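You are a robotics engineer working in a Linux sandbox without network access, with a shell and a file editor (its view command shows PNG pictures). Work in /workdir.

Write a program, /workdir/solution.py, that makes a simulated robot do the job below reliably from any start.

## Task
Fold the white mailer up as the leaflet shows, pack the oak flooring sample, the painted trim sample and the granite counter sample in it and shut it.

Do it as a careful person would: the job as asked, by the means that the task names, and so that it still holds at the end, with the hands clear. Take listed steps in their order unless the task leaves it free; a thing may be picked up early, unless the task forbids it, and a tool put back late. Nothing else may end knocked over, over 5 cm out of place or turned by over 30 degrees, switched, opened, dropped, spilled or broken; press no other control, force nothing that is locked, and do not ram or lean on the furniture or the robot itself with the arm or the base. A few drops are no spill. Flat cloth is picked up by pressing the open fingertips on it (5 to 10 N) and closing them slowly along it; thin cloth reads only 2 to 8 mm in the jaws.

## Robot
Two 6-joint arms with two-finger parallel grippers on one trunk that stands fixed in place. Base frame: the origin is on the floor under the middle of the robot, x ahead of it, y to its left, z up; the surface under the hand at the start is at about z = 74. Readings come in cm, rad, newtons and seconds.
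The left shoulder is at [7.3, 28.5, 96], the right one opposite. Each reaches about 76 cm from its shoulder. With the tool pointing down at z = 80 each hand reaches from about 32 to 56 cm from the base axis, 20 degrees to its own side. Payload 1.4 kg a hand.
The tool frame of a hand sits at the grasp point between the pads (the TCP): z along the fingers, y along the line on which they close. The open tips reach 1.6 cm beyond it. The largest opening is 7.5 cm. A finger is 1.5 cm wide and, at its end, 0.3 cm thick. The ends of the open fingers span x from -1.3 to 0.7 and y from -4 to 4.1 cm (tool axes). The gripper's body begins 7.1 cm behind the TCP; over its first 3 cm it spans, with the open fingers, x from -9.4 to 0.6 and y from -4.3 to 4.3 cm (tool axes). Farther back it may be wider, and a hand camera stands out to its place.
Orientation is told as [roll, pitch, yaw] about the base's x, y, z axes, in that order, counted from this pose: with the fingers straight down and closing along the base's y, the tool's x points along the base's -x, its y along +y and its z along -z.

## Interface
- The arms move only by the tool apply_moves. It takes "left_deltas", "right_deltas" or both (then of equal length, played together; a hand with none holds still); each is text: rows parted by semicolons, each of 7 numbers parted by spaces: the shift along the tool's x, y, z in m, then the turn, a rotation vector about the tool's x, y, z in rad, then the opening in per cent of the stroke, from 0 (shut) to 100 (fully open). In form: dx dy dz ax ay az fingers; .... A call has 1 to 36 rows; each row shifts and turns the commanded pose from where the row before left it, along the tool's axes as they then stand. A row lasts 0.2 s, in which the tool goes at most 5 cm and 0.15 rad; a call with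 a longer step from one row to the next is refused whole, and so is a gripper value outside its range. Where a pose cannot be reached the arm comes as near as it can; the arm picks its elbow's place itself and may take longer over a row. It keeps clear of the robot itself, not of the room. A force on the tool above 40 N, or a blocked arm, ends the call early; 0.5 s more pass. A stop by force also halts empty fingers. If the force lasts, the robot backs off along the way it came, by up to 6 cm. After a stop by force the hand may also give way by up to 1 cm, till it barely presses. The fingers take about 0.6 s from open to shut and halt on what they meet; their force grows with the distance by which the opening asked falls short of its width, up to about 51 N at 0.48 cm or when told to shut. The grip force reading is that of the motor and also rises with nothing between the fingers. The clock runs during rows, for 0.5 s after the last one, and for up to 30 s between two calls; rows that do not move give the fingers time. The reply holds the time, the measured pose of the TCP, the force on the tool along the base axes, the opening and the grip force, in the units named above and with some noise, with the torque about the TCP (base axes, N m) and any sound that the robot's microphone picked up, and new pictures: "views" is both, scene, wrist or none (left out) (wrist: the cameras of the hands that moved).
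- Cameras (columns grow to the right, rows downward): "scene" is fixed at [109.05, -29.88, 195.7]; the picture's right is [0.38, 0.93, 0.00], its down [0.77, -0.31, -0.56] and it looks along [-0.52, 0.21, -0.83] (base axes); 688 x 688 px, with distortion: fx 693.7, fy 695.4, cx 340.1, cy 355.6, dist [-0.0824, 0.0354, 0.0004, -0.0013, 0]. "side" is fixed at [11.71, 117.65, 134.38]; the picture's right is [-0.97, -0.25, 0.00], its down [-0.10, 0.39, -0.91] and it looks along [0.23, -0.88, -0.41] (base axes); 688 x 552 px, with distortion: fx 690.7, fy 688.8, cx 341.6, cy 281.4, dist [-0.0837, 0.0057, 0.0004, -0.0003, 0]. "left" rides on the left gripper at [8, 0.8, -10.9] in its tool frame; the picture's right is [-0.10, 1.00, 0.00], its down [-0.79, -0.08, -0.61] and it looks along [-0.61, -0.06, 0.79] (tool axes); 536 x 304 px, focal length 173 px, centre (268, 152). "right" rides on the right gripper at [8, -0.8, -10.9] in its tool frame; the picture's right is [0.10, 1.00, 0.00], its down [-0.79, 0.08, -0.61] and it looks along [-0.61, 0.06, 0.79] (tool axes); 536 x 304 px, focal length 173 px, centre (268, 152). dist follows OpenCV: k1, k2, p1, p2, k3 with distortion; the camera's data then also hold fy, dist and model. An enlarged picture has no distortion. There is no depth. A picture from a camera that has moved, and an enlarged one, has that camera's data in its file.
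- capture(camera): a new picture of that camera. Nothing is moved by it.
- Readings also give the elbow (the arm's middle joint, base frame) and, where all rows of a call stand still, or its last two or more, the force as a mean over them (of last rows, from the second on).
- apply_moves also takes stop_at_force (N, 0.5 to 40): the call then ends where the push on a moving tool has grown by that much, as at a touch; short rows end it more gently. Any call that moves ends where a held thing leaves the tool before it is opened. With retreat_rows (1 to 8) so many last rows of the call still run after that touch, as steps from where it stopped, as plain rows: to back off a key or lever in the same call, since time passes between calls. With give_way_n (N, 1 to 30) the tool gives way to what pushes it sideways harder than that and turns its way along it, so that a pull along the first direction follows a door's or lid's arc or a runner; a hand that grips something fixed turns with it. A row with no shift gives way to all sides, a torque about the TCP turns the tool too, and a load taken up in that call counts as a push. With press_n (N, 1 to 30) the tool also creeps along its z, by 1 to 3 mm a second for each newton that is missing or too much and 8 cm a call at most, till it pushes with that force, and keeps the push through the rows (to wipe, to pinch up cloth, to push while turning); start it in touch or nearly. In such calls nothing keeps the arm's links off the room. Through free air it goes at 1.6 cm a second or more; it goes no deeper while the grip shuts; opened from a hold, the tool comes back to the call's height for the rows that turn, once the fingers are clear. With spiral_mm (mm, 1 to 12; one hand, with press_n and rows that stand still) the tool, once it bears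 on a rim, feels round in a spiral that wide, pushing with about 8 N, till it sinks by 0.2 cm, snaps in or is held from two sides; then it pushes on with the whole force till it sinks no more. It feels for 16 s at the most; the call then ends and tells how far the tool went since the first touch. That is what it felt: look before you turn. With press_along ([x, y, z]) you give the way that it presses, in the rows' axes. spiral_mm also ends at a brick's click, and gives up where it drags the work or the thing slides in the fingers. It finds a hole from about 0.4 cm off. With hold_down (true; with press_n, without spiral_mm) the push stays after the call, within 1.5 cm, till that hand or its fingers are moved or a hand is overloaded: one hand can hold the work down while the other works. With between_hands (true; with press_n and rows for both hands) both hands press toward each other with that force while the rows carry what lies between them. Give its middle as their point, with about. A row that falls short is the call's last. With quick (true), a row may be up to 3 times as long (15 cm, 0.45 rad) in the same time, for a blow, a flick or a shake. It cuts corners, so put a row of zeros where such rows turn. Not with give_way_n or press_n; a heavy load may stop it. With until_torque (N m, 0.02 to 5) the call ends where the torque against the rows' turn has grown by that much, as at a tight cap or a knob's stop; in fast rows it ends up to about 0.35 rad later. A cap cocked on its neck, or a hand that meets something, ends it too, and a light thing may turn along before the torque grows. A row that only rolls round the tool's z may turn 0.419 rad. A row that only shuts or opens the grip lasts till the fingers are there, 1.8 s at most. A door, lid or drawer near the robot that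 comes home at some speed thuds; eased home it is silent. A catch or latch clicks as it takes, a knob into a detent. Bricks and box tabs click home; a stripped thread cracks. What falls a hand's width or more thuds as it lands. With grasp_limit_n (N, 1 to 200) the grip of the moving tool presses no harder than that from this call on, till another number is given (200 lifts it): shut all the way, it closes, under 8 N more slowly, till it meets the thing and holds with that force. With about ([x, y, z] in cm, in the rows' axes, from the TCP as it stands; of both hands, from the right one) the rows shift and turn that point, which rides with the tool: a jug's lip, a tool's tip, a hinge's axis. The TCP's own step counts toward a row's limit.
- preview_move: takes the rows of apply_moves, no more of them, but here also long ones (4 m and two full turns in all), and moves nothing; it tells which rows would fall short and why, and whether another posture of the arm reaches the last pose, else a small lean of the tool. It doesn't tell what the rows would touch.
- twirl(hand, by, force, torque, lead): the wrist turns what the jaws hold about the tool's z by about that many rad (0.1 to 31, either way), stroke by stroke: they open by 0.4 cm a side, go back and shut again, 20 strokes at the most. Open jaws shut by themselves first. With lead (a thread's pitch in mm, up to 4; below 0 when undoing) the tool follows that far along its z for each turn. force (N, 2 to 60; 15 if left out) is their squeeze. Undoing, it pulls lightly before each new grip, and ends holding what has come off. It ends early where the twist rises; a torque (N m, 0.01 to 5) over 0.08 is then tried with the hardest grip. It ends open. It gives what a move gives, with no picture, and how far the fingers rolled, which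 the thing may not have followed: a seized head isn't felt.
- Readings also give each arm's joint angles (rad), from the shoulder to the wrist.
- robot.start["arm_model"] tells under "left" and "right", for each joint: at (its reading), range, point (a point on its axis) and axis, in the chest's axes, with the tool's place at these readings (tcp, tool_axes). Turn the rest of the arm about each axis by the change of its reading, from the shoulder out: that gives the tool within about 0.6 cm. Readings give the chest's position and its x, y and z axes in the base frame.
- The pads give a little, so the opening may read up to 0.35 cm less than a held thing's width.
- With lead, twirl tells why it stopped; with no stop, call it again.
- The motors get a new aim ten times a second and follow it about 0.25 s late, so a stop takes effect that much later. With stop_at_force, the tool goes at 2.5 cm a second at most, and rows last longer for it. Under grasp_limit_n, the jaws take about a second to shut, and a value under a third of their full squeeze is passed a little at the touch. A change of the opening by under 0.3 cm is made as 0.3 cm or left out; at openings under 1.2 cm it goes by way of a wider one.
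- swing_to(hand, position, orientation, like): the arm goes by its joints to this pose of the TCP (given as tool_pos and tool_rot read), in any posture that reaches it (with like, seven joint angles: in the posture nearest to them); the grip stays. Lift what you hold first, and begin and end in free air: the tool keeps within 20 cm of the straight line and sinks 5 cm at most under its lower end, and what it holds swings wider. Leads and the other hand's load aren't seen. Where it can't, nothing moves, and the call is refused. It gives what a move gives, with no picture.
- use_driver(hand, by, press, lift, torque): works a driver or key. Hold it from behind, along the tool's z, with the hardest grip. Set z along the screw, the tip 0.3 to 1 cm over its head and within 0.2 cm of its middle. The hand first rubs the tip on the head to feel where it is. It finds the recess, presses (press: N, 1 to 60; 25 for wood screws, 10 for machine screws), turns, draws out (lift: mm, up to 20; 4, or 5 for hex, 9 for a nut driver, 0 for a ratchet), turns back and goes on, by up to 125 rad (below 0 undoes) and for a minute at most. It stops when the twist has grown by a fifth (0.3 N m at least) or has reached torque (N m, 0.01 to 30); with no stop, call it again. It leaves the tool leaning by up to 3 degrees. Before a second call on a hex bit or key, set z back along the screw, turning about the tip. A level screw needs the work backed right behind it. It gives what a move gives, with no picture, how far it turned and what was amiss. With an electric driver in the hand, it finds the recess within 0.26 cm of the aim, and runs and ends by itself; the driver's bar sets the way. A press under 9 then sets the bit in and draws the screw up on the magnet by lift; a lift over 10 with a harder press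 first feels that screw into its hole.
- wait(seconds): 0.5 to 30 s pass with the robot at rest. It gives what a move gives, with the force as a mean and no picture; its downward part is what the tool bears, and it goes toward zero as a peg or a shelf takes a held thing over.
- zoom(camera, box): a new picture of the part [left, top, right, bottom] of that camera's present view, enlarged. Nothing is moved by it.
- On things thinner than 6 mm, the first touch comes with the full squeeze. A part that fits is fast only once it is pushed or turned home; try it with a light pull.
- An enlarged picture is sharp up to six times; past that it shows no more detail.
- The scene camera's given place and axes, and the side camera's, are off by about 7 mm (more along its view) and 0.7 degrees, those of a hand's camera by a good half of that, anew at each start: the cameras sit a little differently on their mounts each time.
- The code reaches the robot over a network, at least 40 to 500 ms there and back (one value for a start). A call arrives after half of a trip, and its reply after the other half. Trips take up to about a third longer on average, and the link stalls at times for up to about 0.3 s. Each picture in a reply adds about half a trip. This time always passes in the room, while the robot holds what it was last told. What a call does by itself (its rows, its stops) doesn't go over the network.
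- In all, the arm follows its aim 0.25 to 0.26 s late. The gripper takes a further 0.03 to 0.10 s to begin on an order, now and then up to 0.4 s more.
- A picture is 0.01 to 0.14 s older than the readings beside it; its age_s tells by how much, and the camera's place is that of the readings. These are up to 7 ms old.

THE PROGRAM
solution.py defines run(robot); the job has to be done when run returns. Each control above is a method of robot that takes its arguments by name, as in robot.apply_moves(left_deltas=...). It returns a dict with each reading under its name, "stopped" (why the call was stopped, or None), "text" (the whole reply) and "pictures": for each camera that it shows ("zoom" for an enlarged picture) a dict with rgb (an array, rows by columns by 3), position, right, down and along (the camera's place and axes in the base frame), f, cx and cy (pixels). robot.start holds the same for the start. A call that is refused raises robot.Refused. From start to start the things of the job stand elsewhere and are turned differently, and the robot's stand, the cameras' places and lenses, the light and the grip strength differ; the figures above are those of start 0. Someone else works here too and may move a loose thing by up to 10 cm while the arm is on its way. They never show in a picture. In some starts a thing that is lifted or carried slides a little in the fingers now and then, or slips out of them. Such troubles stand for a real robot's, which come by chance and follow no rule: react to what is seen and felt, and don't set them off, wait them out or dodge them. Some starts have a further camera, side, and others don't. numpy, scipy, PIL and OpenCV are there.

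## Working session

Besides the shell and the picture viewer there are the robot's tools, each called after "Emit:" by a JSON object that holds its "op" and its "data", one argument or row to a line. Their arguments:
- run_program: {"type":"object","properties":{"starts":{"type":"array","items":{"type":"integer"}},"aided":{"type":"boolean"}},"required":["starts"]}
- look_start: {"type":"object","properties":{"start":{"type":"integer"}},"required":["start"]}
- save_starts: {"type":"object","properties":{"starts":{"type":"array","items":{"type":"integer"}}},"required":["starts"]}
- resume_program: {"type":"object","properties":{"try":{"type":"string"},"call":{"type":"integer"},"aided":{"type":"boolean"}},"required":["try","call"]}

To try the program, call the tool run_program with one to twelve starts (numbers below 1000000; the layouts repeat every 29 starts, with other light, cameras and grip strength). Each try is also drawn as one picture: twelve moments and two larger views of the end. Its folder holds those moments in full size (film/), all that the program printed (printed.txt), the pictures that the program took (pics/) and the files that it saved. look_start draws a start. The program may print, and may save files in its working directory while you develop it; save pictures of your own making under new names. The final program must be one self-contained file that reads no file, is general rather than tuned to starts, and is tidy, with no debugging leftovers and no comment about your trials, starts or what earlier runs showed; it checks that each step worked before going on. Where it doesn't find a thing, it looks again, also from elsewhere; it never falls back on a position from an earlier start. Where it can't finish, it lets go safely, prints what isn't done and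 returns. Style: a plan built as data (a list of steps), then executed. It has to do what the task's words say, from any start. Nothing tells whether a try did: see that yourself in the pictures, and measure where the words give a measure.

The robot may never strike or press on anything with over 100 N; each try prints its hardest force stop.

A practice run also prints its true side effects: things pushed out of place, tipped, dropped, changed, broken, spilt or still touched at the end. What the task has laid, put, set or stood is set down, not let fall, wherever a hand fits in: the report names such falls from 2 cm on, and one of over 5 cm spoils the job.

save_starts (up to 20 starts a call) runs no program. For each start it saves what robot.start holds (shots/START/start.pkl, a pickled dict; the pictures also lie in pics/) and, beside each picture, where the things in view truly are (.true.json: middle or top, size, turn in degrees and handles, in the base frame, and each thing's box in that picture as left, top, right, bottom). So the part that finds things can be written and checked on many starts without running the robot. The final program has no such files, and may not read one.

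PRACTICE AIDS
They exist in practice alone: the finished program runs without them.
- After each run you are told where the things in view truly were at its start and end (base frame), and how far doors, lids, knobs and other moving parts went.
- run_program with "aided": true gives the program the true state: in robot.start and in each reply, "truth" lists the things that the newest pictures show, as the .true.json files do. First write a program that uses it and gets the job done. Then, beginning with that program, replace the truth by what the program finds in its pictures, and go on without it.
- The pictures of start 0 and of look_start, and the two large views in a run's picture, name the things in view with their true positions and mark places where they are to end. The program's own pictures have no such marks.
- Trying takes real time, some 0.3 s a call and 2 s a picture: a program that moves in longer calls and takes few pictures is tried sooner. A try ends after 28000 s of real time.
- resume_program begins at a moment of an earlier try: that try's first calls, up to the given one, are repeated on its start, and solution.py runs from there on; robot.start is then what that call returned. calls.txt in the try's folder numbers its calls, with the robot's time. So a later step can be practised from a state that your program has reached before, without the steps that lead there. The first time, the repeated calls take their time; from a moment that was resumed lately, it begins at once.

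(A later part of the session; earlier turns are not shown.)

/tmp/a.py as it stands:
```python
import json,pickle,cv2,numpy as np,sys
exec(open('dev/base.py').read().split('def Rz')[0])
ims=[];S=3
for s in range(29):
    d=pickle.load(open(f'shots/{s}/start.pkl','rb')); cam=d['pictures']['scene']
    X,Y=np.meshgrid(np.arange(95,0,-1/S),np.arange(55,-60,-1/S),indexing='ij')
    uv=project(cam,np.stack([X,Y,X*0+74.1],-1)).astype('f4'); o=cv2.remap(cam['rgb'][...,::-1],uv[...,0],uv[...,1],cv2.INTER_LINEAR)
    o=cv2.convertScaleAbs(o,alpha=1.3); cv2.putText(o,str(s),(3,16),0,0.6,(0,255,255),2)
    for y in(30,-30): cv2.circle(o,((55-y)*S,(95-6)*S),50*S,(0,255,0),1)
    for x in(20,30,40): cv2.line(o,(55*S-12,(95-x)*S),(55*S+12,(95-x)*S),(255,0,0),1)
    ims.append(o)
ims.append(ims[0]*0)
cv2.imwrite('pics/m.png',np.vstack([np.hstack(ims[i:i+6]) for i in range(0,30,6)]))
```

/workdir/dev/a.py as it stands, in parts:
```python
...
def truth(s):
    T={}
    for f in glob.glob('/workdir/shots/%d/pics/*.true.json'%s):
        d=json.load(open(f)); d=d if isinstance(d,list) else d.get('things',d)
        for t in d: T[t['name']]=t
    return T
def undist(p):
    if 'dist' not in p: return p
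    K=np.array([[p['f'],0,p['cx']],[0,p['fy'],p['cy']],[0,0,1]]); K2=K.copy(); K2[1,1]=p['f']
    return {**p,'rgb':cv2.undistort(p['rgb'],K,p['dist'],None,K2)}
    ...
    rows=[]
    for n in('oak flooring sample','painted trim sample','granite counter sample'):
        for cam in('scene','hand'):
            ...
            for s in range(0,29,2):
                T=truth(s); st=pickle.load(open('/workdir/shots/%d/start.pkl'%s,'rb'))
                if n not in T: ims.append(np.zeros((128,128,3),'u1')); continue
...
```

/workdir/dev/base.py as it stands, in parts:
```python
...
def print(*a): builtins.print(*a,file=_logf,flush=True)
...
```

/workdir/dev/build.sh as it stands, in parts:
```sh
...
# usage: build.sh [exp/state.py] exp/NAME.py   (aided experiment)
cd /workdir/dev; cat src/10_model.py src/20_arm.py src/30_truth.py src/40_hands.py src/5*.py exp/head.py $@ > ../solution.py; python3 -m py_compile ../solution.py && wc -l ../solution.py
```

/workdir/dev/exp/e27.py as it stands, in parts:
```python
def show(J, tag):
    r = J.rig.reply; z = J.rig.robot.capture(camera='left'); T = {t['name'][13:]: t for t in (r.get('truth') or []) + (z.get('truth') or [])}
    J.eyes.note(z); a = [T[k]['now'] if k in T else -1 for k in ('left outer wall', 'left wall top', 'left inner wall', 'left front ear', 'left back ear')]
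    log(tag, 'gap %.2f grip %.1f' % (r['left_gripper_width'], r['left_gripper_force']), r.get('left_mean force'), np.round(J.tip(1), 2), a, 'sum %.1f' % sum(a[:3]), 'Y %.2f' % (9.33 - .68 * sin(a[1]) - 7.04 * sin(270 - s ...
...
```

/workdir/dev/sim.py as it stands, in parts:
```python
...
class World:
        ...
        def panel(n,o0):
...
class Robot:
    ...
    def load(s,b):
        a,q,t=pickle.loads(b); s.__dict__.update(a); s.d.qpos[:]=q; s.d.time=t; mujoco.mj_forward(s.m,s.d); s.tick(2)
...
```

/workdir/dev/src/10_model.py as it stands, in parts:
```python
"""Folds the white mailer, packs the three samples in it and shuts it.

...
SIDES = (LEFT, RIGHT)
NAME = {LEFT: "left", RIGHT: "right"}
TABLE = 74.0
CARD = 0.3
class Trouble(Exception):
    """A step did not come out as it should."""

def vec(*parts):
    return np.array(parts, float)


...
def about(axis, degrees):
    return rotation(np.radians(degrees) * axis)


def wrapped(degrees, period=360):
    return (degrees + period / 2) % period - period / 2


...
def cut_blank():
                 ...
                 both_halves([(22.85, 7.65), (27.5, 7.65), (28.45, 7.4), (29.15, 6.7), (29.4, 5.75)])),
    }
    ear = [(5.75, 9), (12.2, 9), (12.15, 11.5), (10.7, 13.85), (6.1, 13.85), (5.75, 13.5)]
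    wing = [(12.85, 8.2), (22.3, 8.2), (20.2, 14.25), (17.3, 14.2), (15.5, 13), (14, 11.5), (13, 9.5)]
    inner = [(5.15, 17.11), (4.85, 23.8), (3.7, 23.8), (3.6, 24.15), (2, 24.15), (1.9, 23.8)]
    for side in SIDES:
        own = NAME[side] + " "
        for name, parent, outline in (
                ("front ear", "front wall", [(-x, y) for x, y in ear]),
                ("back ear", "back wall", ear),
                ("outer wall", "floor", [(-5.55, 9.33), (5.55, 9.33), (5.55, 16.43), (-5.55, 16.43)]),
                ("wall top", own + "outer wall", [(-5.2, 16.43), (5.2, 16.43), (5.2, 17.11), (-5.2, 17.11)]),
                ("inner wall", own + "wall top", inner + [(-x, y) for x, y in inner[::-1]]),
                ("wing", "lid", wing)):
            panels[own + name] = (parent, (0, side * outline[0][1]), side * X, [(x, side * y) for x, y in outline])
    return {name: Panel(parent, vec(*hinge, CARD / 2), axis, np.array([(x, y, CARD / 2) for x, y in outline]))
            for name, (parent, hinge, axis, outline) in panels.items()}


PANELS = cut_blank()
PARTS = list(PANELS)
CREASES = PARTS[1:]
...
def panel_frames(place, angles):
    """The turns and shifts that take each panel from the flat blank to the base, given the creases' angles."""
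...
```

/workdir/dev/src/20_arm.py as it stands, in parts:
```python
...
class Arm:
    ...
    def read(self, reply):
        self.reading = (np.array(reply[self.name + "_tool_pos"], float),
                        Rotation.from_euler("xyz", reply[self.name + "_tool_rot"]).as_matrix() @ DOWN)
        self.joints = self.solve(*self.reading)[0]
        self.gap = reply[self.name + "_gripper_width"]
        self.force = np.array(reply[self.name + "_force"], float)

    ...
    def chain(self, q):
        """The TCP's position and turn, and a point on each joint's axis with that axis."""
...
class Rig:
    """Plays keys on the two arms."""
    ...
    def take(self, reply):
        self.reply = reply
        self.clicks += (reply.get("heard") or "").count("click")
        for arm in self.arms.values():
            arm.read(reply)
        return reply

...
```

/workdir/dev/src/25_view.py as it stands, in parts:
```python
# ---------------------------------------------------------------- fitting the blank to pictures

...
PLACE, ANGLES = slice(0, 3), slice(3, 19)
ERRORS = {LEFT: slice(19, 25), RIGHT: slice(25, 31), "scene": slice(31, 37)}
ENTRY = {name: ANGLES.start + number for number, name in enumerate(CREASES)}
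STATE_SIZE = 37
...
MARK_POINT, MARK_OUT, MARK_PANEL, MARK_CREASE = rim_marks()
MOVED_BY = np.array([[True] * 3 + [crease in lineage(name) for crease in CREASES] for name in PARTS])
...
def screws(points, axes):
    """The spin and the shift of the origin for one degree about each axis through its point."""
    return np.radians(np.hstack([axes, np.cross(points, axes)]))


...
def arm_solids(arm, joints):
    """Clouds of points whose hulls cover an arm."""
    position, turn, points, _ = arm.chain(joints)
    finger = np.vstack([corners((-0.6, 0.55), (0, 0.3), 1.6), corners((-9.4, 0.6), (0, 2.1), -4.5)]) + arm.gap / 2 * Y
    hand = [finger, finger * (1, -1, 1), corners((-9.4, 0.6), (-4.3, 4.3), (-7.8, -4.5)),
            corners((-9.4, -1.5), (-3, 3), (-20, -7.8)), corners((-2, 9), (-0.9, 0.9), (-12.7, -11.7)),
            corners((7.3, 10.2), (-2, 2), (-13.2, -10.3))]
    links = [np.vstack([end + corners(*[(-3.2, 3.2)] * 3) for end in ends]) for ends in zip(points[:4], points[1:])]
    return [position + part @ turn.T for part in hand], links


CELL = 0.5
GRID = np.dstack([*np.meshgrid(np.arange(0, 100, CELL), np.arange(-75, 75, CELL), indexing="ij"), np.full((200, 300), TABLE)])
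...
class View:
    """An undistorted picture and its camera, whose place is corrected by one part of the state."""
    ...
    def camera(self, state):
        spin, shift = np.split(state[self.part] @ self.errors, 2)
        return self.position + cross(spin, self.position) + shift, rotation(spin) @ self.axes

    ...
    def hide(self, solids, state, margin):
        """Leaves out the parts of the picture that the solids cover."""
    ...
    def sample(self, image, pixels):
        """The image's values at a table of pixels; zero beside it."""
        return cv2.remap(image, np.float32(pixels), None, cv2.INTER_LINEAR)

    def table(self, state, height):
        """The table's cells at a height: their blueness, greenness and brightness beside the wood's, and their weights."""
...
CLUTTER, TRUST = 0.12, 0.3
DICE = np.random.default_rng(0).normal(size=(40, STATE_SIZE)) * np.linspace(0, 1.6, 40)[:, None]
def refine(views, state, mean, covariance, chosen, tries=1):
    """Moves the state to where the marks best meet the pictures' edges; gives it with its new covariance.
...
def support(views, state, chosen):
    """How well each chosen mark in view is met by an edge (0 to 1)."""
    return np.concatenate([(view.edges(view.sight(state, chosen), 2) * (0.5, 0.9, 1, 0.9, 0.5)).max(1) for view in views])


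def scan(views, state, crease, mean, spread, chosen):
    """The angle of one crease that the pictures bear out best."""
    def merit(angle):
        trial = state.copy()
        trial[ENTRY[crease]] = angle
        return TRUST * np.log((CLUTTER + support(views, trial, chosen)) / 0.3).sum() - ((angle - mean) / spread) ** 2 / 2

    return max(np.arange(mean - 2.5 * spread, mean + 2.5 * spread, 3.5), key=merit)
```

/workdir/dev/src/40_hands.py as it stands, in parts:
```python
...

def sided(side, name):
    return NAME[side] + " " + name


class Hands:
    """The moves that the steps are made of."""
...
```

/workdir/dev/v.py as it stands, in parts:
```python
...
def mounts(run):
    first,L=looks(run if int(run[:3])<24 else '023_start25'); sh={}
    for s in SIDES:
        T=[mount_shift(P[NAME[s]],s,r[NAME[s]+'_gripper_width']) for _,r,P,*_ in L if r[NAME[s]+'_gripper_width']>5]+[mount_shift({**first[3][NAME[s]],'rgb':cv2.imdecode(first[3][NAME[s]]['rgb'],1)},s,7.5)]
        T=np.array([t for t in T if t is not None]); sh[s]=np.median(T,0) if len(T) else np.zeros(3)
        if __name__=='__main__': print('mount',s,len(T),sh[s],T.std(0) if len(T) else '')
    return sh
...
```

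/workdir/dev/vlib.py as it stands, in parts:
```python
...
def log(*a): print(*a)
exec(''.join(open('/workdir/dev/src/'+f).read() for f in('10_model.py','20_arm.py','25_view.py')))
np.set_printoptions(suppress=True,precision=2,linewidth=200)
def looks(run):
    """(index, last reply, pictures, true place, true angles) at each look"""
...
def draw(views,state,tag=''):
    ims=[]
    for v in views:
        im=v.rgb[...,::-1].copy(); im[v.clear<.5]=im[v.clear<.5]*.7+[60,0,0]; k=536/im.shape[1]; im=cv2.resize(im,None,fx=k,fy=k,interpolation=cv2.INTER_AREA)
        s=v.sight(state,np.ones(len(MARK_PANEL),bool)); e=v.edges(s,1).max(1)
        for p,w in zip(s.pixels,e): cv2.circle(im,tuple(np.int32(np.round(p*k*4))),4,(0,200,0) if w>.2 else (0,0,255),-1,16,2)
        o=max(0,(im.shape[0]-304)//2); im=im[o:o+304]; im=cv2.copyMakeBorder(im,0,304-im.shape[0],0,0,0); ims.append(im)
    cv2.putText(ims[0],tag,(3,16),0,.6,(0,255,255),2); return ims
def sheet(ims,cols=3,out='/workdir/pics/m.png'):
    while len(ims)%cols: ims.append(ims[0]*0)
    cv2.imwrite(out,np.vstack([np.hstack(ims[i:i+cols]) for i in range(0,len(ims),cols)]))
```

```bash
cd /workdir/dev; cat > src/30_eyes.py <<'EOF'
# ---------------------------------------------------------------- finding things on the table

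Sample = namedtuple("Sample", "length width colour")
THICKNESS = 1.6
SAMPLES = {"oak flooring sample": Sample(10, 5.4, "oak"), "painted trim sample": Sample(9, 5.4, "sage"),
           "granite counter sample": Sample(7.6, 5, "grey")}
COLOURS = {"wood": ((0, 0, 0), (0.11, 0.03, 0.5)), "grey": ((0.42, 0, 0), (0.14, 0.045, 0.6)),
           "oak": ((-0.08, -0.075, -0.5), (0.25, 0.03, 0.4)), "sage": ((0.47, 0.12, 0), (0.14, 0.05, 0.5))}


def likeness(colours, kind):
    mean, spread = COLOURS[kind]
    return np.exp(-np.sum(((colours - mean) / spread) ** 2, 2) / 2)


def placed(points, place):
    return np.asarray(points)[..., :2] @ about(Z, place[2])[:2, :2].T + place[:2]


def sample_outline(name):
    return vec((1, 1), (-1, 1), (-1, -1), (1, -1)) * SAMPLES[name][:2] / 2


def footprint(outlines, margin=0.0, origin=GRID[0, 0, :2], shape=GRID.shape[:2]):
    """The table's cells that the outlines, grown by the margin, cover."""
    cells = np.zeros(shape, np.uint8)
    for outline in outlines:
        cv2.fillPoly(cells, [np.int32(np.round((outline[:, 1::-1] - origin[::-1]) / CELL * 16))], 1, shift=4)
    return cv2.distanceTransform(1 - cells, cv2.DIST_L2, 5) * CELL <= margin


def matches(evidence, outlines):
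    """For each cell: how well a patch of these outlines round it, with a clear rim, agrees with the evidence (-1 to 1)."""
    half = int(min(45, np.abs(np.vstack(outlines)).max()) / CELL) + 6
    body, grown = (footprint(outlines, margin, vec(-half, -half) * CELL, (2 * half + 1,) * 2) for margin in (0, 2))
    rim = grown & ~body
    return cv2.filter2D(np.float32(evidence), -1, np.float32(body / body.sum() - rim / rim.sum()) / 2, borderType=cv2.BORDER_CONSTANT)


def best_place(scores, turns, near, radius):
    """The place and score of the peak in the maps, one for each turn, within a radius of a point."""
    scores = np.array(scores) * (np.linalg.norm(GRID[..., :2] - near[:2], axis=2) < radius)
    top = np.unravel_index(scores.argmax(), scores.shape)
    close = np.argwhere(scores >= scores[top] - 0.025)
    close = close[np.abs(close[:, 1:] - top[1:]).max(1) < 4]
    turn = turns[top[0]] + wrapped(turns[close[:, 0]] - turns[top[0]], 180).mean()
    return vec(*GRID[close[:, 1], close[:, 2], :2].mean(0), turn), scores[top]


def shadow(state, camera):
    """The panels' outlines as a camera sees them against the table, from the mailer's place."""
    outlines = [panel.outline @ turn.T + shift for panel, turn, shift in zip(PANELS.values(), *panel_frames(state[PLACE], state[ANGLES]))]
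    return [(camera + (points - camera) * (camera[2] - TABLE) / (camera[2] - points[:, 2:]))[:, :2] - state[:2] for points in outlines]


def camera_axes(picture):
    return Rotation.from_matrix(np.column_stack([picture[axis] for axis in ("right", "down", "along")])).as_matrix()


def mount_error(picture, position, axes, gap):
    """How far a hand's camera sits off its given place in the tool's axes, by the open fingertips; None if they don't show."""
    centre, equations = vec(picture["cx"], picture["cy"]), []
    for finger in SIDES:
        tip = (vec(0.55, finger * (gap / 2 + 0.17), 1.6) - position) @ axes
        left, top = np.round(tip[:2] / tip[2] * picture["f"] + centre).astype(int) - 14
        patch = cv2.resize(np.float32(picture["rgb"][top:top + 29, left:left + 29, 0]), None, fx=4, fy=4, interpolation=cv2.INTER_CUBIC)
        dark, light = np.percentile(patch, (4, 70))
        blobs = cv2.connectedComponents(np.uint8(patch < (dark + light) / 2))[1]
        rows, columns = np.nonzero(blobs == np.bincount(blobs[-1], blobs[-1] > 0).argmax())
        if light < 2 * dark or rows.min() == 0:
            return None
        u, v = (vec(columns[rows < rows.min() + 6].mean(), rows.min() + 4) / 4 - 0.375 + (left, top) - centre) / picture["f"]
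        equations += [(1, 0, -u, tip[0] - u * tip[2]), (0, 1, -v, tip[1] - v * tip[2])]
    error, misfit = np.linalg.lstsq(np.array(equations)[:, :3], np.array(equations)[:, 3], rcond=None)[:2]
    return axes @ error if misfit[0] < 0.02 else None


class Eyes:
    """Keeps track of the mailer, the samples, the free table and the errors of the arms' readings."""

    JOINT_ERROR = vec(0.5, 0.5, 0.6, 1.2, 1.1, 1.6)
    DRIFT = np.r_[1.2, 1.2, 4, np.full(len(CREASES), 2), np.tile(0.4 * JOINT_ERROR, 2), np.full(6, 0.02)]

    def __init__(self, rig):
        self.rig, self.views, self.tables, self.samples = rig, [], [], {}
        self.state = np.zeros(STATE_SIZE)
        self.covariance = np.diag(np.r_[self.DRIFT[PLACE], np.ones(len(CREASES)), np.tile(self.JOINT_ERROR, 2), [0.7] * 5, 1.5] ** 2)
        self.scene = rig.robot.start["pictures"]["scene"]
        self.mounts, self.mount_errors = {}, {side: [] for side in SIDES}
        for side, arm in rig.arms.items():
            picture, (position, turn) = rig.robot.start["pictures"][arm.name], arm.reading
            self.mounts[side] = (picture["position"] - position) @ turn, turn.T @ camera_axes(picture)
            self.hand_view(side, picture)

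    @property
    def place(self):
        return self.state[PLACE].copy()

    def angle(self, *creases):
        return sum(self.state[ENTRY[crease]] for crease in creases)

    def inner_rise(self, side):
        return self.angle(*(sided(side, name) for name in ("outer wall", "wall top", "inner wall")))

    def hand_view(self, side, picture):
        arm, (position, axes), errors = self.rig.arms[side], self.mounts[side], self.mount_errors[side]
        error = mount_error(picture, position, axes, arm.gap) if arm.gap > 7 else None
        errors += [] if error is None else [error]
        shift = camera_axes(picture) @ axes.T @ np.median(errors or [np.zeros(3)], 0)
        return View(picture, picture["position"] + shift, camera_axes(picture), ERRORS[side], screws(*arm.chain(arm.joints)[2:]))

    def scene_view(self, middle, radius):
        """The fixed camera's view of a ball."""
        scene, axes = self.scene, camera_axes(self.scene)
        local = (middle - scene["position"]) @ axes
        box = np.r_[local[:2] - radius, local[:2] + radius] / local[2] * scene["f"] + (scene["cx"], scene["cy"]) * 2
        box = np.clip(box, (0, 0, 60, 60), np.tile(scene["rgb"].shape[1::-1], 2) - (60, 60, 0, 0))
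        picture = self.rig.robot.zoom(camera="scene", box=[int(edge) for edge in box])["pictures"]["zoom"]
        errors = np.vstack([screws(np.tile(scene["position"], (3, 1)), axes.T), np.hstack([np.zeros((3, 3)), axes.T])])
        return View(picture, scene["position"], axes, ERRORS["scene"], errors)

    def shoot(self, middle, radius):
        self.views = [self.hand_view(side, self.rig.robot.capture(camera=NAME[side])["pictures"][NAME[side]]) for side in SIDES]
        self.views.append(self.scene_view(middle, radius))
        self.hide_arms()

    def hide_arms(self):
        for side, arm in self.rig.arms.items():
            hand, links = arm_solids(arm, arm.joints + np.radians(self.state[ERRORS[side]]))
            for view in self.views:
                if view.part == ERRORS[side]:
                    view.hide(hand[:4], self.state, 0.3)
                else:
                    view.hide(hand + links, self.state, 0.8)

    def outside(self):
        """The marks that no rolled side has swallowed."""
        ears = [PARTS.index(sided(side, ear)) for side in SIDES for ear in ("front ear", "back ear") if self.inner_rise(side) > 200]
        return ~np.isin(MARK_PANEL, ears)

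    def fit(self, mean, covariance, loose):
        """The state and covariance that the views bear out, and the share of marks that they do."""
        def steady(creases):
            return self.outside() & ~MOVED_BY[:, [ENTRY[crease] for crease in creases]].any(1)[MARK_PANEL]

        state, narrowed = refine(self.views, mean, mean, covariance, steady(loose), len(DICE))
        state, mean = refine(self.views, state, mean, covariance, steady(loose))[0], mean.copy()
        loose = sorted(loose, key=CREASES.index)
        for number, crease in enumerate(loose):
            entry = ENTRY[crease]
            chosen = steady(loose[number + 1:]) & MOVED_BY[MARK_PANEL, entry]
            state = scan(self.views, state, crease, np.sqrt(covariance[entry, entry]), chosen)
        for _ in range(3):
            state, narrowed = refine(self.views, state, mean, covariance, self.outside())
        met = support(self.views, state, self.outside()) > 0.2
        return state, narrowed, met.sum() / (len(met) + 15)

    def search(self, radius, turns):
        """The mailer's place by its white patch on the table, in the views from well above it."""
        turns, scores = np.arange(-turns, turns + 1, 5), 0
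        height = max(shift[2] + (panel.outline @ turn[2]).max() for panel, turn, shift in zip(
            PANELS.values(), *panel_frames(self.place, self.state[ANGLES]))) - TABLE
        for view in self.views:
            if view.position[2] - TABLE > min(60, 15 + 2 * height):
                colours, weights = view.table(self.state, CARD)
                evidence = (likeness(colours, "grey") - likeness(colours, "wood")) * (weights > 0.5)
                scores += np.array([matches(evidence, shadow(self.state + turn * np.eye(STATE_SIZE)[2], view.position)) for turn in turns])
        return best_place(scores, self.place[2] + turns, self.place, radius)[0]

    def expect(self, crease, angle, spread):
        """Notes that a crease has been worked: about where it should stand, give or take the spread."""
        entry = ENTRY[crease]
        self.covariance[entry] = self.covariance[:, entry] = 0
        self.state[entry], self.covariance[entry, entry] = angle, spread ** 2

    def update(self, radius, turns):
        """Fits the mailer to the views: near its last place or, failing that, anywhere within the radius."""
        covariance = self.covariance + np.diag(self.DRIFT ** 2)
        loose = [crease for crease, entry in ENTRY.items() if covariance[entry, entry] > 12 ** 2]
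        best = self.fit(self.state, covariance, loose)
        if best[2] < 0.65:
            mean = np.r_[self.search(radius, turns), self.state[PLACE.stop:]]
            best = max(best, self.fit(mean, covariance, loose), key=lambda fit: fit[2])
        self.quality = best[2]
        if best[2] < 0.5:
            raise Trouble("the mailer is not to be seen")
        self.state, self.covariance = best[:2]
        for side, arm in self.rig.arms.items():
            arm.offset = np.radians(self.state[ERRORS[side]])

    def look(self):
        self.shoot(vec(*placed((5, 0), self.place), TABLE + 5), 30)
        self.update(15, 30)

    def survey(self):
        """Looks over the whole table, and keeps the views for finding things on it."""
        self.shoot(vec(45, 0, TABLE), 65)
        self.update(100, 180)
        self.hide_arms()
        self.tables += [(view, self.state.copy()) for view in self.views]

    def find(self, name, tables, near, radius):
        """A sample's place on the table beside the mailer, or None."""
        total = weight = 0
        for view, state in tables:
            colours, weights = view.table(state, 0.65 * THICKNESS)
            if view.position[2] > TABLE + 26:
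                weights *= ~footprint([outline + state[:2] for outline in shadow(state, view.position)], 0.5)
            own = likeness(colours, SAMPLES[name].colour)
            total, weight = total + weights ** 2 * (2 * own / (own + likeness(colours, "wood") + 0.1) - 1), weight + weights ** 2
        turns = np.arange(0, 180, 5)
        scores = [matches(total / (weight + 0.2), [placed(sample_outline(name), (0, 0, turn))]) for turn in turns]
        place, score = best_place(scores, turns, near, radius)
        self.score = score
        return place if score > 0.4 else None

    def free_table(self):
        """The cells where some view shows bare wood, the mailer or a sample."""
        free = footprint([placed(panel.outline, self.place) for panel in PANELS.values()]
                         + [placed(sample_outline(name), place) for name, place in self.samples.items()], 2)
        for view, state in self.tables:
            colours, weights = view.table(state, 0)
            free |= (likeness(colours, "wood") > 0.4) & (weights > 0.7)
        return cv2.medianBlur(np.uint8(free), 7) > 0


EOF
python3 - <<'EOF'
s=open('src/25_view.py').read()
old=s[s.index('def scan('):]
new='''def scan(views, state, crease, spread, chosen):
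    """The state with one crease at the angle that the pictures bear out best; a wall's top shares the inner wall's bend."""
    def merit(change):
        met = support(views, state + change * way, chosen)
        return TRUST * np.log((CLUTTER + met) / 0.3).sum() - (change / spread) ** 2 / 2

    way = np.mean([np.eye(STATE_SIZE)[ENTRY[name]] for name in (crease, crease.replace("inner wall", "wall top"))], 0)
    return state + way * max(np.arange(-2.5 * spread, 2.5 * spread, 3.5), key=merit)


'''
open('src/25_view.py','w').write(s.replace(old,new))
s=open('src/40_hands.py').read()
s=s.replace('''def sided(side, name):
    return NAME[side] + " " + name


''','')
open('src/40_hands.py','w').write(s)
s=open('src/10_model.py').read()
s=s.replace('''def vec(*parts):''','''def sided(side, name):
    return NAME[side] + " " + name


def vec(*parts):''')
open('src/10_model.py','w').write(s)
s=open('vlib.py').read()
s=s.replace("'25_view.py')","'25_view.py','30_eyes.py')")
s+='''
class Fake:
    """replays recorded pictures"""
    def __init__(s,start): s.start=start; s.P=start['pictures']
    def capture(s,camera): return {'pictures':{camera:s.P[camera]}}
    def zoom(s,camera,box): return {'pictures':{'zoom':s.P['zoom']}}
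'''
open('vlib.py','w').write(s)
EOF
cat > c.py <<'EOF'
from vlib import *
from a import truth,undist
ims=[]
for s in range(31):
    st=pickle.load(open('/workdir/shots/%d/start.pkl'%s,'rb')); st['pictures']['zoom']=undist(st['pictures']['scene']); T=truth(s); b=T['white mailer']; true=vec(*b['centre'][:2],wrapped(b['yaw']+90))
    rig=Rig(Fake(st)); E=Eyes(rig); E.state[PLACE]=38,0,0; t=time.time()
    try: E.survey()
    except Trouble as e: print(s,e,E.quality); continue
    out='%d %.1fs q%.2f %s'%(s,time.time()-t,E.quality,(E.place-true).round(1))
    for n in SAMPLES:
        p=E.find(n,E.tables,vec(40,0),100); d=None if p is None else p-[*T[n]['centre'][:2],T[n]['yaw']]
        out+=' | %.2f %s'%(E.score,None if p is None else '%.1f %.1f %.0f'%(*d[:2],wrapped(d[2],180)))
        if p is not None: E.samples[n]=p
    print(out); im=cv2.cvtColor(np.uint8(E.free_table()*200),cv2.COLOR_GRAY2BGR); im[footprint([placed(p.outline,E.place) for p in PANELS.values()]+[placed(sample_outline(n),p) for n,p in E.samples.items()])]=(0,160,0); im=im[::-1,::-1].copy(); cv2.putText(im,str(s),(3,18),0,.6,(0,0,255),2); ims.append(im)
sheet(ims[:30],6)
EOF
python3 c.py
```

```text
0 1.2s q0.87 [ 1.   0.2 -0.4] | 0.55 1.6 -0.2 -1 | 0.69 0.5 0.1 -2 | 0.74 0.7 0.4 0
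1 1.2s q0.90 [-0.5  0.1 -1.1] | 0.56 -0.3 -0.5 0 | 0.68 -1.0 -0.1 -4 | 0.60 -1.0 0.2 -1
2 1.2s q0.91 [ 0.8 -0.1 -0.3] | 0.57 0.9 -0.4 0 | 0.68 0.6 -0.0 -1 | 0.75 0.6 0.0 -2
3 1.2s q0.92 [-0.2 -0.  -0.5] | 0.56 -0.1 -0.1 1 | 0.68 -0.5 0.2 -3 | 0.75 -0.5 0.2 -2
4 1.2s q0.91 [ 0.6  0.1 -0.1] | 0.54 0.8 -0.5 2 | 0.62 -0.1 0.7 4 | 0.74 0.5 0.2 3
5 1.2s q0.89 [-0.3 -0.1 -0.4] | 0.57 -0.3 -0.6 2 | 0.52 -1.2 -0.5 -36 | 0.78 -0.5 0.1 -3
6 1.1s q0.88 [-0.2 -0.2  0. ] | 0.50 -0.4 -0.4 1 | 0.70 -0.3 0.3 -3 | 0.75 0.0 -0.0 1
7 1.2s q0.91 [ 0.5 -0.3 -0.4] | 0.51 0.2 -0.5 2 | 0.68 0.3 0.2 2 | 0.70 0.5 -0.2 -1
8 1.1s q0.93 [-0.2 -0.4  0. ] | 0.50 -0.4 -0.6 3 | 0.69 -0.1 0.0 1 | 0.73 -0.2 -0.2 2
9 1.2s q0.87 [ 0.1  0.  -0.9] | 0.57 0.6 -0.4 -1 | 0.62 -0.2 -0.5 2 | 0.64 -0.4 -0.1 1
10 1.1s q0.91 [ 0.4  0.3 -0.3] | 0.59 0.4 -0.3 1 | 0.64 0.1 0.4 1 | 0.68 0.2 0.1 -2
11 1.2s q0.76 [ 0.  -0.4 -0.7] | 0.54 0.1 -0.9 -0 | 0.63 -0.3 -0.3 -2 | 0.69 -0.4 0.2 -3
12 1.1s q0.91 [-0.   0.1 -0.6] | 0.38 None | 0.67 -0.2 0.1 -3 | 0.70 -0.3 -0.0 -2
13 1.1s q0.89 [ 0.1 -0.2 -0.4] | 0.49 0.2 -0.4 1 | 0.64 0.2 0.5 1 | 0.73 0.1 -0.4 -5
14 1.1s q0.85 [ 0.1 -0.7 -0.8] | 0.51 0.6 -1.0 0 | 0.67 -0.2 -1.0 -4 | 0.70 -0.6 -0.9 0
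15 1.2s q0.87 [-0.8 -0.  -0.5] | 0.54 -0.6 -0.7 -1 | 0.64 -1.0 -0.0 -1 | 0.58 -0.8 0.0 2
16 1.2s q0.85 [ 0.  -0.3 -0.6] | 0.57 0.0 -0.7 1 | 0.68 -0.5 0.0 -1 | 0.64 -0.4 -0.9 -2
17 1.1s q0.84 [-0.1  0.1  0.1] | 0.50 0.2 -0.1 0 | 0.59 -0.4 0.5 2 | 0.77 -0.5 0.3 -1
18 1.1s q0.88 [ 0.3 -0.2 -1.2] | 0.45 1.0 -0.6 0 | 0.64 -0.3 -0.1 4 | 0.68 -0.6 0.1 -10
19 1.1s q0.58 [-0.1  0.9  0. ] | 0.61 -0.3 1.0 0 | 0.61 0.0 1.4 1 | 0.40 86.2 36.2 -72
20 1.1s q0.84 [-0.6 -0.4  0. ] | 0.49 -1.1 -0.2 0 | 0.66 -1.3 0.6 1 | 0.67 -0.6 -0.4 3
21 1.1s q0.89 [-0.2  0.  -0.3] | 0.56 -0.4 -0.3 1 | 0.51 30.1 -47.9 11 | 0.66 0.0 -0.1 2
22 1.2s q0.91 [ 0.   0.2 -0.3] | 0.60 -0.3 -0.2 -1 | 0.65 -0.3 0.6 -3 | 0.73 0.0 0.4 0
23 1.1s q0.82 [ 0.1 -0.  -0.3] | 0.58 0.2 -0.6 2 | 0.63 -0.5 0.1 -1 | 0.67 -0.5 0.3 -0
24 0.1s q0.71 [ 0.1 -1.3  0. ] | 0.58 -0.1 -1.6 2 | 0.46 -0.8 -0.4 -4 | 0.58 0.5 -1.4 -3
25 0.1s q0.87 [ 0.5 -0.3  0.3] | 0.57 0.6 -0.4 1 | 0.64 0.1 -0.0 1 | 0.67 0.5 -0.7 -1
26 1.2s q0.93 [ 0.7 -0.  -0.6] | 0.56 0.8 -0.1 0 | 0.64 0.3 0.3 2 | 0.73 0.4 0.1 1
27 1.2s q0.92 [-0.   0.2 -1.1] | 0.55 0.4 -0.3 -2 | 0.65 -1.1 0.4 -5 | 0.72 -0.5 -0.2 -3
28 1.2s q0.91 [ 0.  -0.3  0.3] | 0.59 0.0 -0.5 1 | 0.69 0.1 0.2 -2 | 0.68 0.1 -0.3 6
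29 1.2s q0.90 [1.3 0.3 0.1] | 0.55 1.4 -0.1 0 | 0.69 1.0 0.5 -1 | 0.71 1.1 0.4 -4
30 1.2s q0.88 [-0.3  0.1 -0.9] | 0.58 0.2 -0.2 0 | 0.69 -0.6 -0.1 0 | 0.66 -0.5 -0.1 -4
```

View /workdir/pics/m.png

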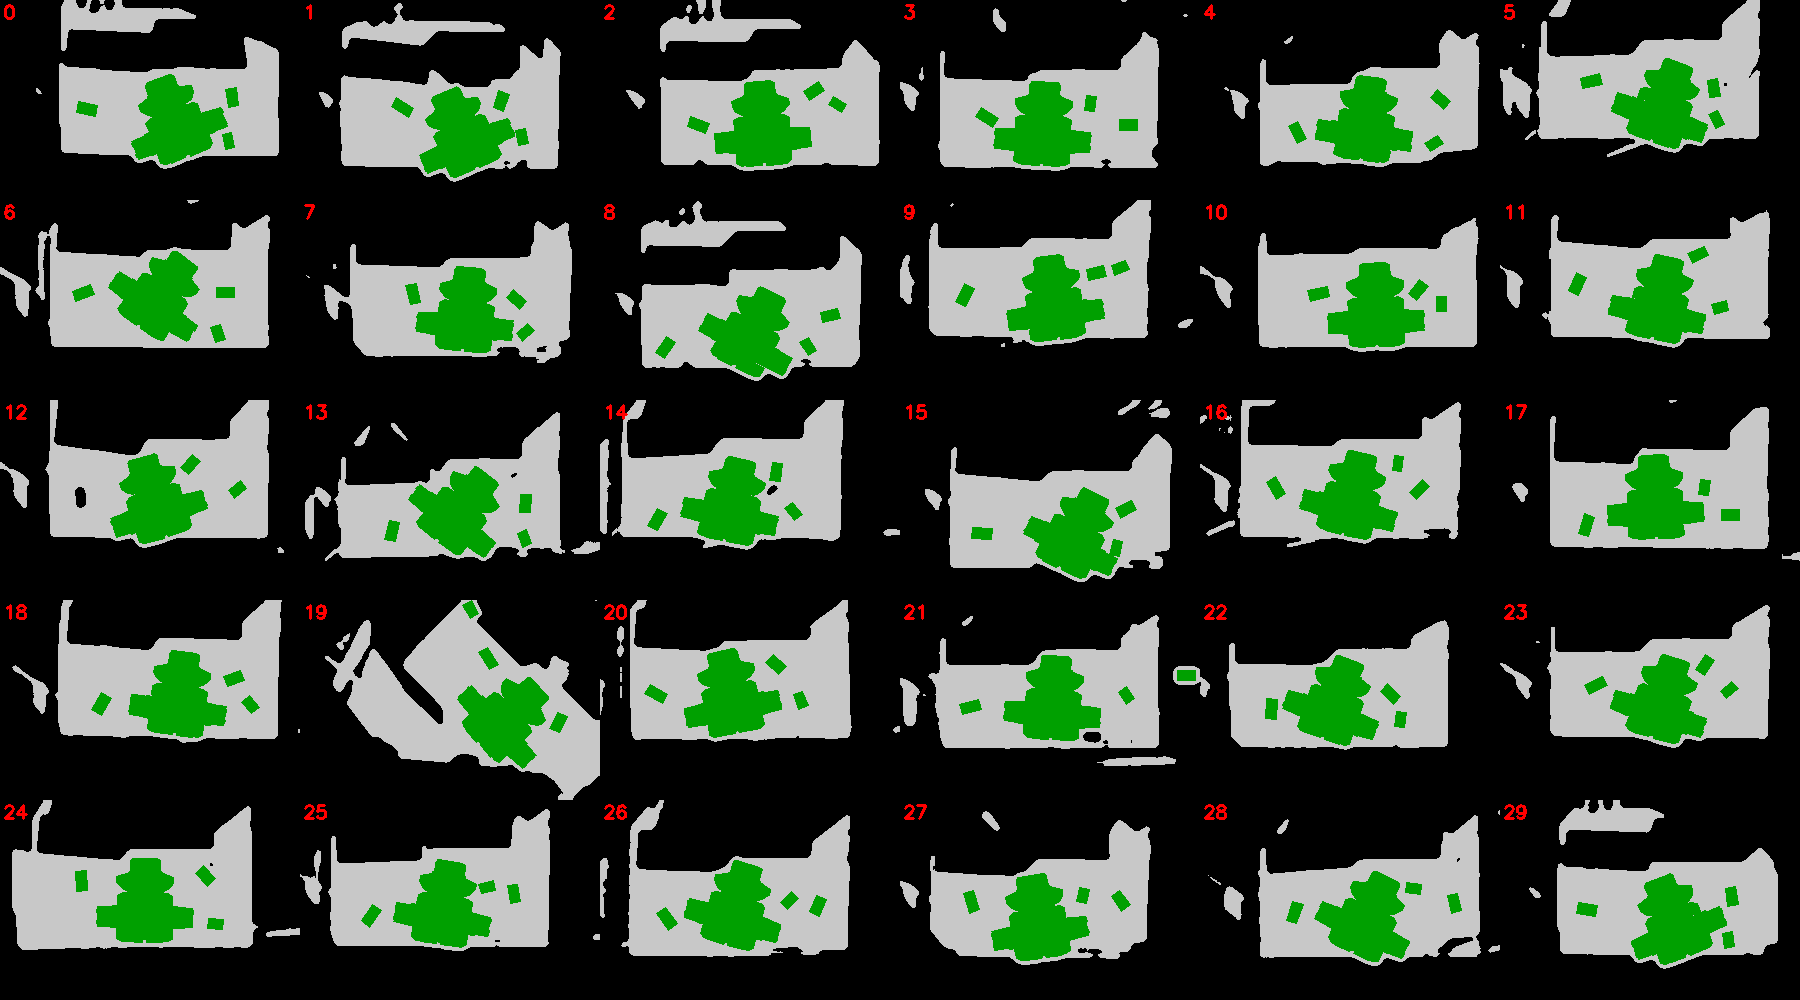

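```bash
cd /workdir/dev; python3 - <<'EOF'
s=open('src/30_eyes.py').read()
old=s[s.index("            if view.position[2] > TABLE + 26:"):s.index("        turns = np.arange(0, 180, 5)")]
new='''            own, wood = likeness(colours, SAMPLES[name].colour), likeness(colours, "wood")
            mailer = footprint([outline + state[:2] for outline in shadow(state, view.position)]) & (likeness(colours, "grey") > own / 2)
            total, weight = total + weights ** 2 * np.where(mailer, -1, (own - wood) / (own + wood + 0.1)), weight + weights ** 2
'''
s=s.replace(old,new)
s=s.replace('''    return [(camera + (points - camera) * (camera[2] - TABLE) / (camera[2] - points[:, 2:]))[:, :2] - state[:2] for points in outlines]''','''    return [(camera + (points - camera) * (camera[2] - TABLE) / np.maximum(2, camera[2] - points[:, 2:]))[:, :2] - state[:2]
            for points in outlines]''')
old=s[s.index("        state, narrowed = refine(self.views, mean, mean, covariance, steady(loose), len(DICE))"):s.index("        loose = sorted(loose")]
new='''        state, narrowed = mean, covariance
        for views in [[view] for view in self.views[::-1]] if singly else [self.views]:
            state, narrowed = refine(views, state, state, narrowed, steady(loose), len(DICE))
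        state = refine(self.views, state, mean, covariance, steady(loose))[0]
'''
s=s.replace(old,new).replace("def fit(self, mean, covariance, loose):","def fit(self, mean, covariance, loose, singly):")
old=s[s.index("        best = self.fit(self.state, covariance, loose)"):s.index("        self.quality")]
new='''        fits = [self.fit(self.state, covariance, loose, singly) for singly in (False, True)]
        if max(fit[2] for fit in fits) < enough:
            mean = np.r_[self.search(radius, turns), self.state[PLACE.stop:]]
            fits += [self.fit(mean, covariance, loose, singly) for singly in (False, True)]
        best = max(fits, key=lambda fit: fit[2])
'''
s=s.replace(old,new).replace("def update(self, radius, turns):","def update(self, radius, turns, enough):").replace("self.update(15, 30)","self.update(15, 30, 0.68)").replace("self.update(100, 180)","self.update(100, 180, 0.85)")
open('src/30_eyes.py','w').write(s)
EOF
python3 c.py | awk '{print}' | grep -E "^(5|12|19|21|24|11|18|14) "
cat > w.py <<'EOF'
"""sequential tracking with wrong priors: w.py RUN sigma_xy sigma_h"""
from vlib import *
run=sys.argv[1]; sx,sh=map(float,sys.argv[2:4]); first,L=looks(run); f0=first if first[3] else looks('023_start25')[0]
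st={**f0[2],'pictures':{c:{**p,'rgb':cv2.imdecode(p['rgb'],1)} for c,p in f0[3].items()}}
R=Fake(st); rig=Rig(R); E=Eyes(rig); E.scene=st['pictures'].get('side',E.scene); rng=np.random.default_rng(int(os.environ.get('SEED',0))); prev=L[0][4] if not first[3] else {c:0 for c in CREASES}
E.state[ANGLES]=[prev[c] for c in CREASES]; bad=0; ims=[]; Q=[]; T=0; off=np.zeros(3)
for i,r,P,place,A in L:
    if np.linalg.norm(P['zoom']['position']-E.scene['position'])>.1: continue
    rig.take(r); R.P=P; E.state[PLACE]=place+off+rng.normal(size=3)*[sx,sx,sh]*(len(Q)>0); ex=[]
    for c in CREASES:
        if 'inner' in c:
            t=c.replace('inner wall','wall top')
            if abs(A[c]+A[t]-prev[c]-prev[t])>8: e=rng.normal()*8; E.expect(t,A[t]+e,8); E.expect(c,A[c]+e,22); ex.append(c)
        elif 'top' not in c and abs(A[c]-prev[c])>5: E.expect(c,A[c]+rng.normal()*15,22); ex.append(c)
    prev=A; t0=time.time()
    try: E.look(); ok=''
    except Trouble: ok='LOST'
    T+=time.time()-t0; d=E.place-place; da={c:E.angle(c)-A[c] for c in CREASES if 'top' not in c and 'inner' not in c}; da.update({NAME[s]+' rise':E.inner_rise(s)-sum(A[sided(s,n)] for n in('outer wall','wall top','inner wall')) for s in SIDES}); Q.append(E.quality)
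    w=' '.join('%s%+.0f'%(''.join(x[0] for x in c.split()),v) for c,v in da.items() if abs(v)>8)
    if ok or w or np.abs((d-off)*[1,1,.4]).max()>.6 and len(Q)>1: print(' ',i,ok,'q%.2f'%E.quality,d.round(1),w,len(ex)); ims+=draw(E.views,E.state,str(i))
    elif len(Q)<3: off=d
    if ok or w: E.state[ANGLES]=[A[c] for c in CREASES]
print(run,len(Q),'q min %.2f med %.2f'%(min(Q),np.median(Q)),'%.2fs'%(T/len(Q)),off)
if ims: sheet(ims[:18])
EOF
for r in 023_start2 023_start9 023_start25 022_start13 030_start25 032_start25 034_start25 036_start25 037_start25; do python3 w.py $r 1.5 5; done
```

```text
5 1.3s q0.89 [-0.3 -0.1 -0.4] | 0.63 -0.5 -0.4 1 | 0.54 -0.7 -0.1 3 | 0.78 -0.5 0.1 -3
11 1.4s q0.76 [ 0.  -0.4 -0.7] | 0.62 0.3 -0.7 -3 | 0.64 -0.3 -0.2 -2 | 0.69 -0.4 0.2 -2
12 1.3s q0.91 [-0.   0.1 -0.6] | 0.54 0.0 -0.0 1 | 0.69 -0.4 0.3 0 | 0.69 -0.3 0.1 -4
14 1.5s q0.85 [ 0.1 -0.7 -0.8] | 0.61 0.6 -1.0 0 | 0.67 -0.2 -1.0 -4 | 0.69 -0.6 -0.9 0
18 1.4s q0.88 [ 0.3 -0.2 -1.2] | 0.56 0.9 -0.6 -1 | 0.68 -0.3 -0.1 4 | 0.67 -0.6 0.2 -6
19 1.4s q0.60 [ 1.4 -0.6 -0.4] | 0.66 1.1 -0.8 0 | 0.64 1.5 -0.4 -2 | 0.45 31.4 -9.5 56
21 0.2s q0.88 [-0.3  0.1 -0.3] | 0.63 -0.6 0.0 1 | 0.70 -0.1 0.2 1 | 0.64 -0.3 0.2 4
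24 0.2s q0.89 [ 0.3 -0.5  0.2] | 0.64 0.0 -0.6 3 | 0.54 -0.4 0.4 -4 | 0.74 0.6 -0.5 -3
  39  q0.88 [ 1.  -0.1 -0.2] lr+17 1
  63  q0.83 [ 0.8 -0.  -0.1] rr+12 1
  84 LOST q0.41 [4.  2.7 7. ]  1
  22  q0.78 [-0.3 -0.5 -2.1]  1
  46  q0.86 [-0.  -0.7 -0.1] rr+13 1
  101  q0.63 [ 0.3 -0.8  0.6] rfe-16 2
  124  q0.82 [-0.1 -0.5 -0.6] lr+9 1
023_start9 24 q min 0.63 med 0.86 0.31s [ 0.21 -0.56 -0.25]
  41  q0.86 [ 0.6  0.2 -0.3] rr+11 1
  71  q0.88 [0.2 0.4 0.1]  1
  76  q0.89 [ 0.2  0.4 -0.2]  1
  80  q0.90 [ 0.1  0.5 -0.3]  0
  85  q0.87 [0.2 0.5 0.3]  1
  96  q0.83 [ 0.1  0.4 -0. ]  2
  114  q0.62 [ 1.3 -0.1  3.7]  1
  119  q0.80 [0.5 0.1 0.3] lr+11 1
023_start25 23 q min 0.62 med 0.88 0.34s [ 0.8   0.41 -0.55]
  58  q0.94 [ 0.  -0.5 -0.5] rr+16 1
022_start13 15 q min 0.91 med 0.94 0.24s [ 0.13 -0.31 -0.6 ]
  74  q0.62 [ 0.4  0.7 -1.7]  1
  82 LOST q0.36 [3.7 3.  7.2] lr-14 2
  87  q0.76 [ 0.4  0.1 -0.3] lr+11 1
030_start25 15 q min 0.36 med 0.84 0.37s [0.8  0.31 0.67]
  59  q0.79 [ 0.8  0.4 -0. ] rfe-9 2
  100  q0.84 [0.9 0.4 0.1] lr+13 0
  120  q0.79 [ 1.  -0.   0.6] lr-11 0
  126  q0.77 [1.4 0.2 2.2]  0
  154  q0.79 [ 1.1 -0.3  0.6]  0
  173  q0.52 [-2.5 -0.  -0.3] lw+30 rw+15 2
  187  q0.71 [1.3 0.  2.7]  1
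032_start25 24 q min 0.52 med 0.82 0.24s [0.71 0.4  0.03]
  31  q0.87 [ 0.5  0.2 -0.3] t-9 1
  41  q0.70 [ 0.7 -0.6 -0.4] lw-19 2
  55  q0.85 [ 0.5  0.1 -0.3] lr+14 1
034_start25 7 q min 0.70 med 0.86 0.26s [ 0.53  0.41 -0.21]
  33  q0.81 [ 0.3 -0.  -0.5] lr+12 0
036_start25 5 q min 0.76 med 0.81 0.26s [ 0.24  0.02 -0.32]
  33  q0.86 [0.3 0.4 0.3] lr+10 0
037_start25 3 q min 0.83 med 0.86 0.22s [0.24 0.36 0.31]Traceback (most recent call last):
  File "/workdir/dev/w.py", line 16, in <module>
    try: E.look(); ok=''
         ~~~~~~^^
  File "<string>", line 725, in look
  File "<string>", line 713, in update
  File "<string>", line 699, in search
  File "<string>", line 574, in best_place
IndexError: index 13 is out of bounds for axis 0 with size 13
```

```bash
cd /workdir/dev; sed -i 's/> min(60, 15 + 2 \* height)/> min(45, 15 + 2 * height)/' src/30_eyes.py; python3 - <<'EOF'
s=open('w.py').read()
s=s.replace("da.update({NAME[s]+' rise':E.inner_rise(s)-sum(A[sided(s,n)] for n in('outer wall','wall top','inner wall')) for s in SIDES})","da.update({NAME[s]+' rise':8*np.linalg.norm(edge(E.state[ANGLES],s)-edge([A[c] for c in CREASES],s)) for s in SIDES})")
s=s.replace("run=sys.argv[1]","""def edge(a,s): R,t=panel_frames(np.zeros(3),a); i=PARTS.index(sided(s,'inner wall')); return R[i]@vec(0,s*23.8,.15)+t[i]
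run=sys.argv[1]""").replace("np.abs((d-off)*[1,1,.4]).max()>.6","np.abs((d-off)*[1,1,.4]).max()>.9")
open('w.py','w').write(s)
EOF
python3 w.py 023_start2 1.5 5; cp ../pics/m.png ../pics/m1.png;  python3 w.py 030_start25 1.5 5; python3 -c "
import cv2,numpy as np
cv2.imwrite('/workdir/pics/m.png',np.vstack([cv2.imread('/workdir/pics/m1.png')[:912],cv2.imread('/workdir/pics/m.png')[:608]]))"
```

```text
  39  q0.88 [ 1.  -0.1 -0.2] lr+16 1
  63  q0.83 [ 0.8 -0.  -0.1] rr+12 1
  84 LOST q0.41 [4.  2.7 7. ]  1
  146  q0.58 [ 1.5  0.  -1.3] lr+26 1
023_start2 27 q min 0.41 med 0.87 0.25s [ 1.01 -0.03  0.47]
  74  q0.62 [ 0.4  0.7 -1.7]  1
  78  q0.58 [0.4 0.5 0.1] lr+8 2
  82 LOST q0.26 [3.7 3.  7.2] lr+16 2
030_start25 15 q min 0.26 med 0.84 0.35s [0.8  0.31 0.67]
```

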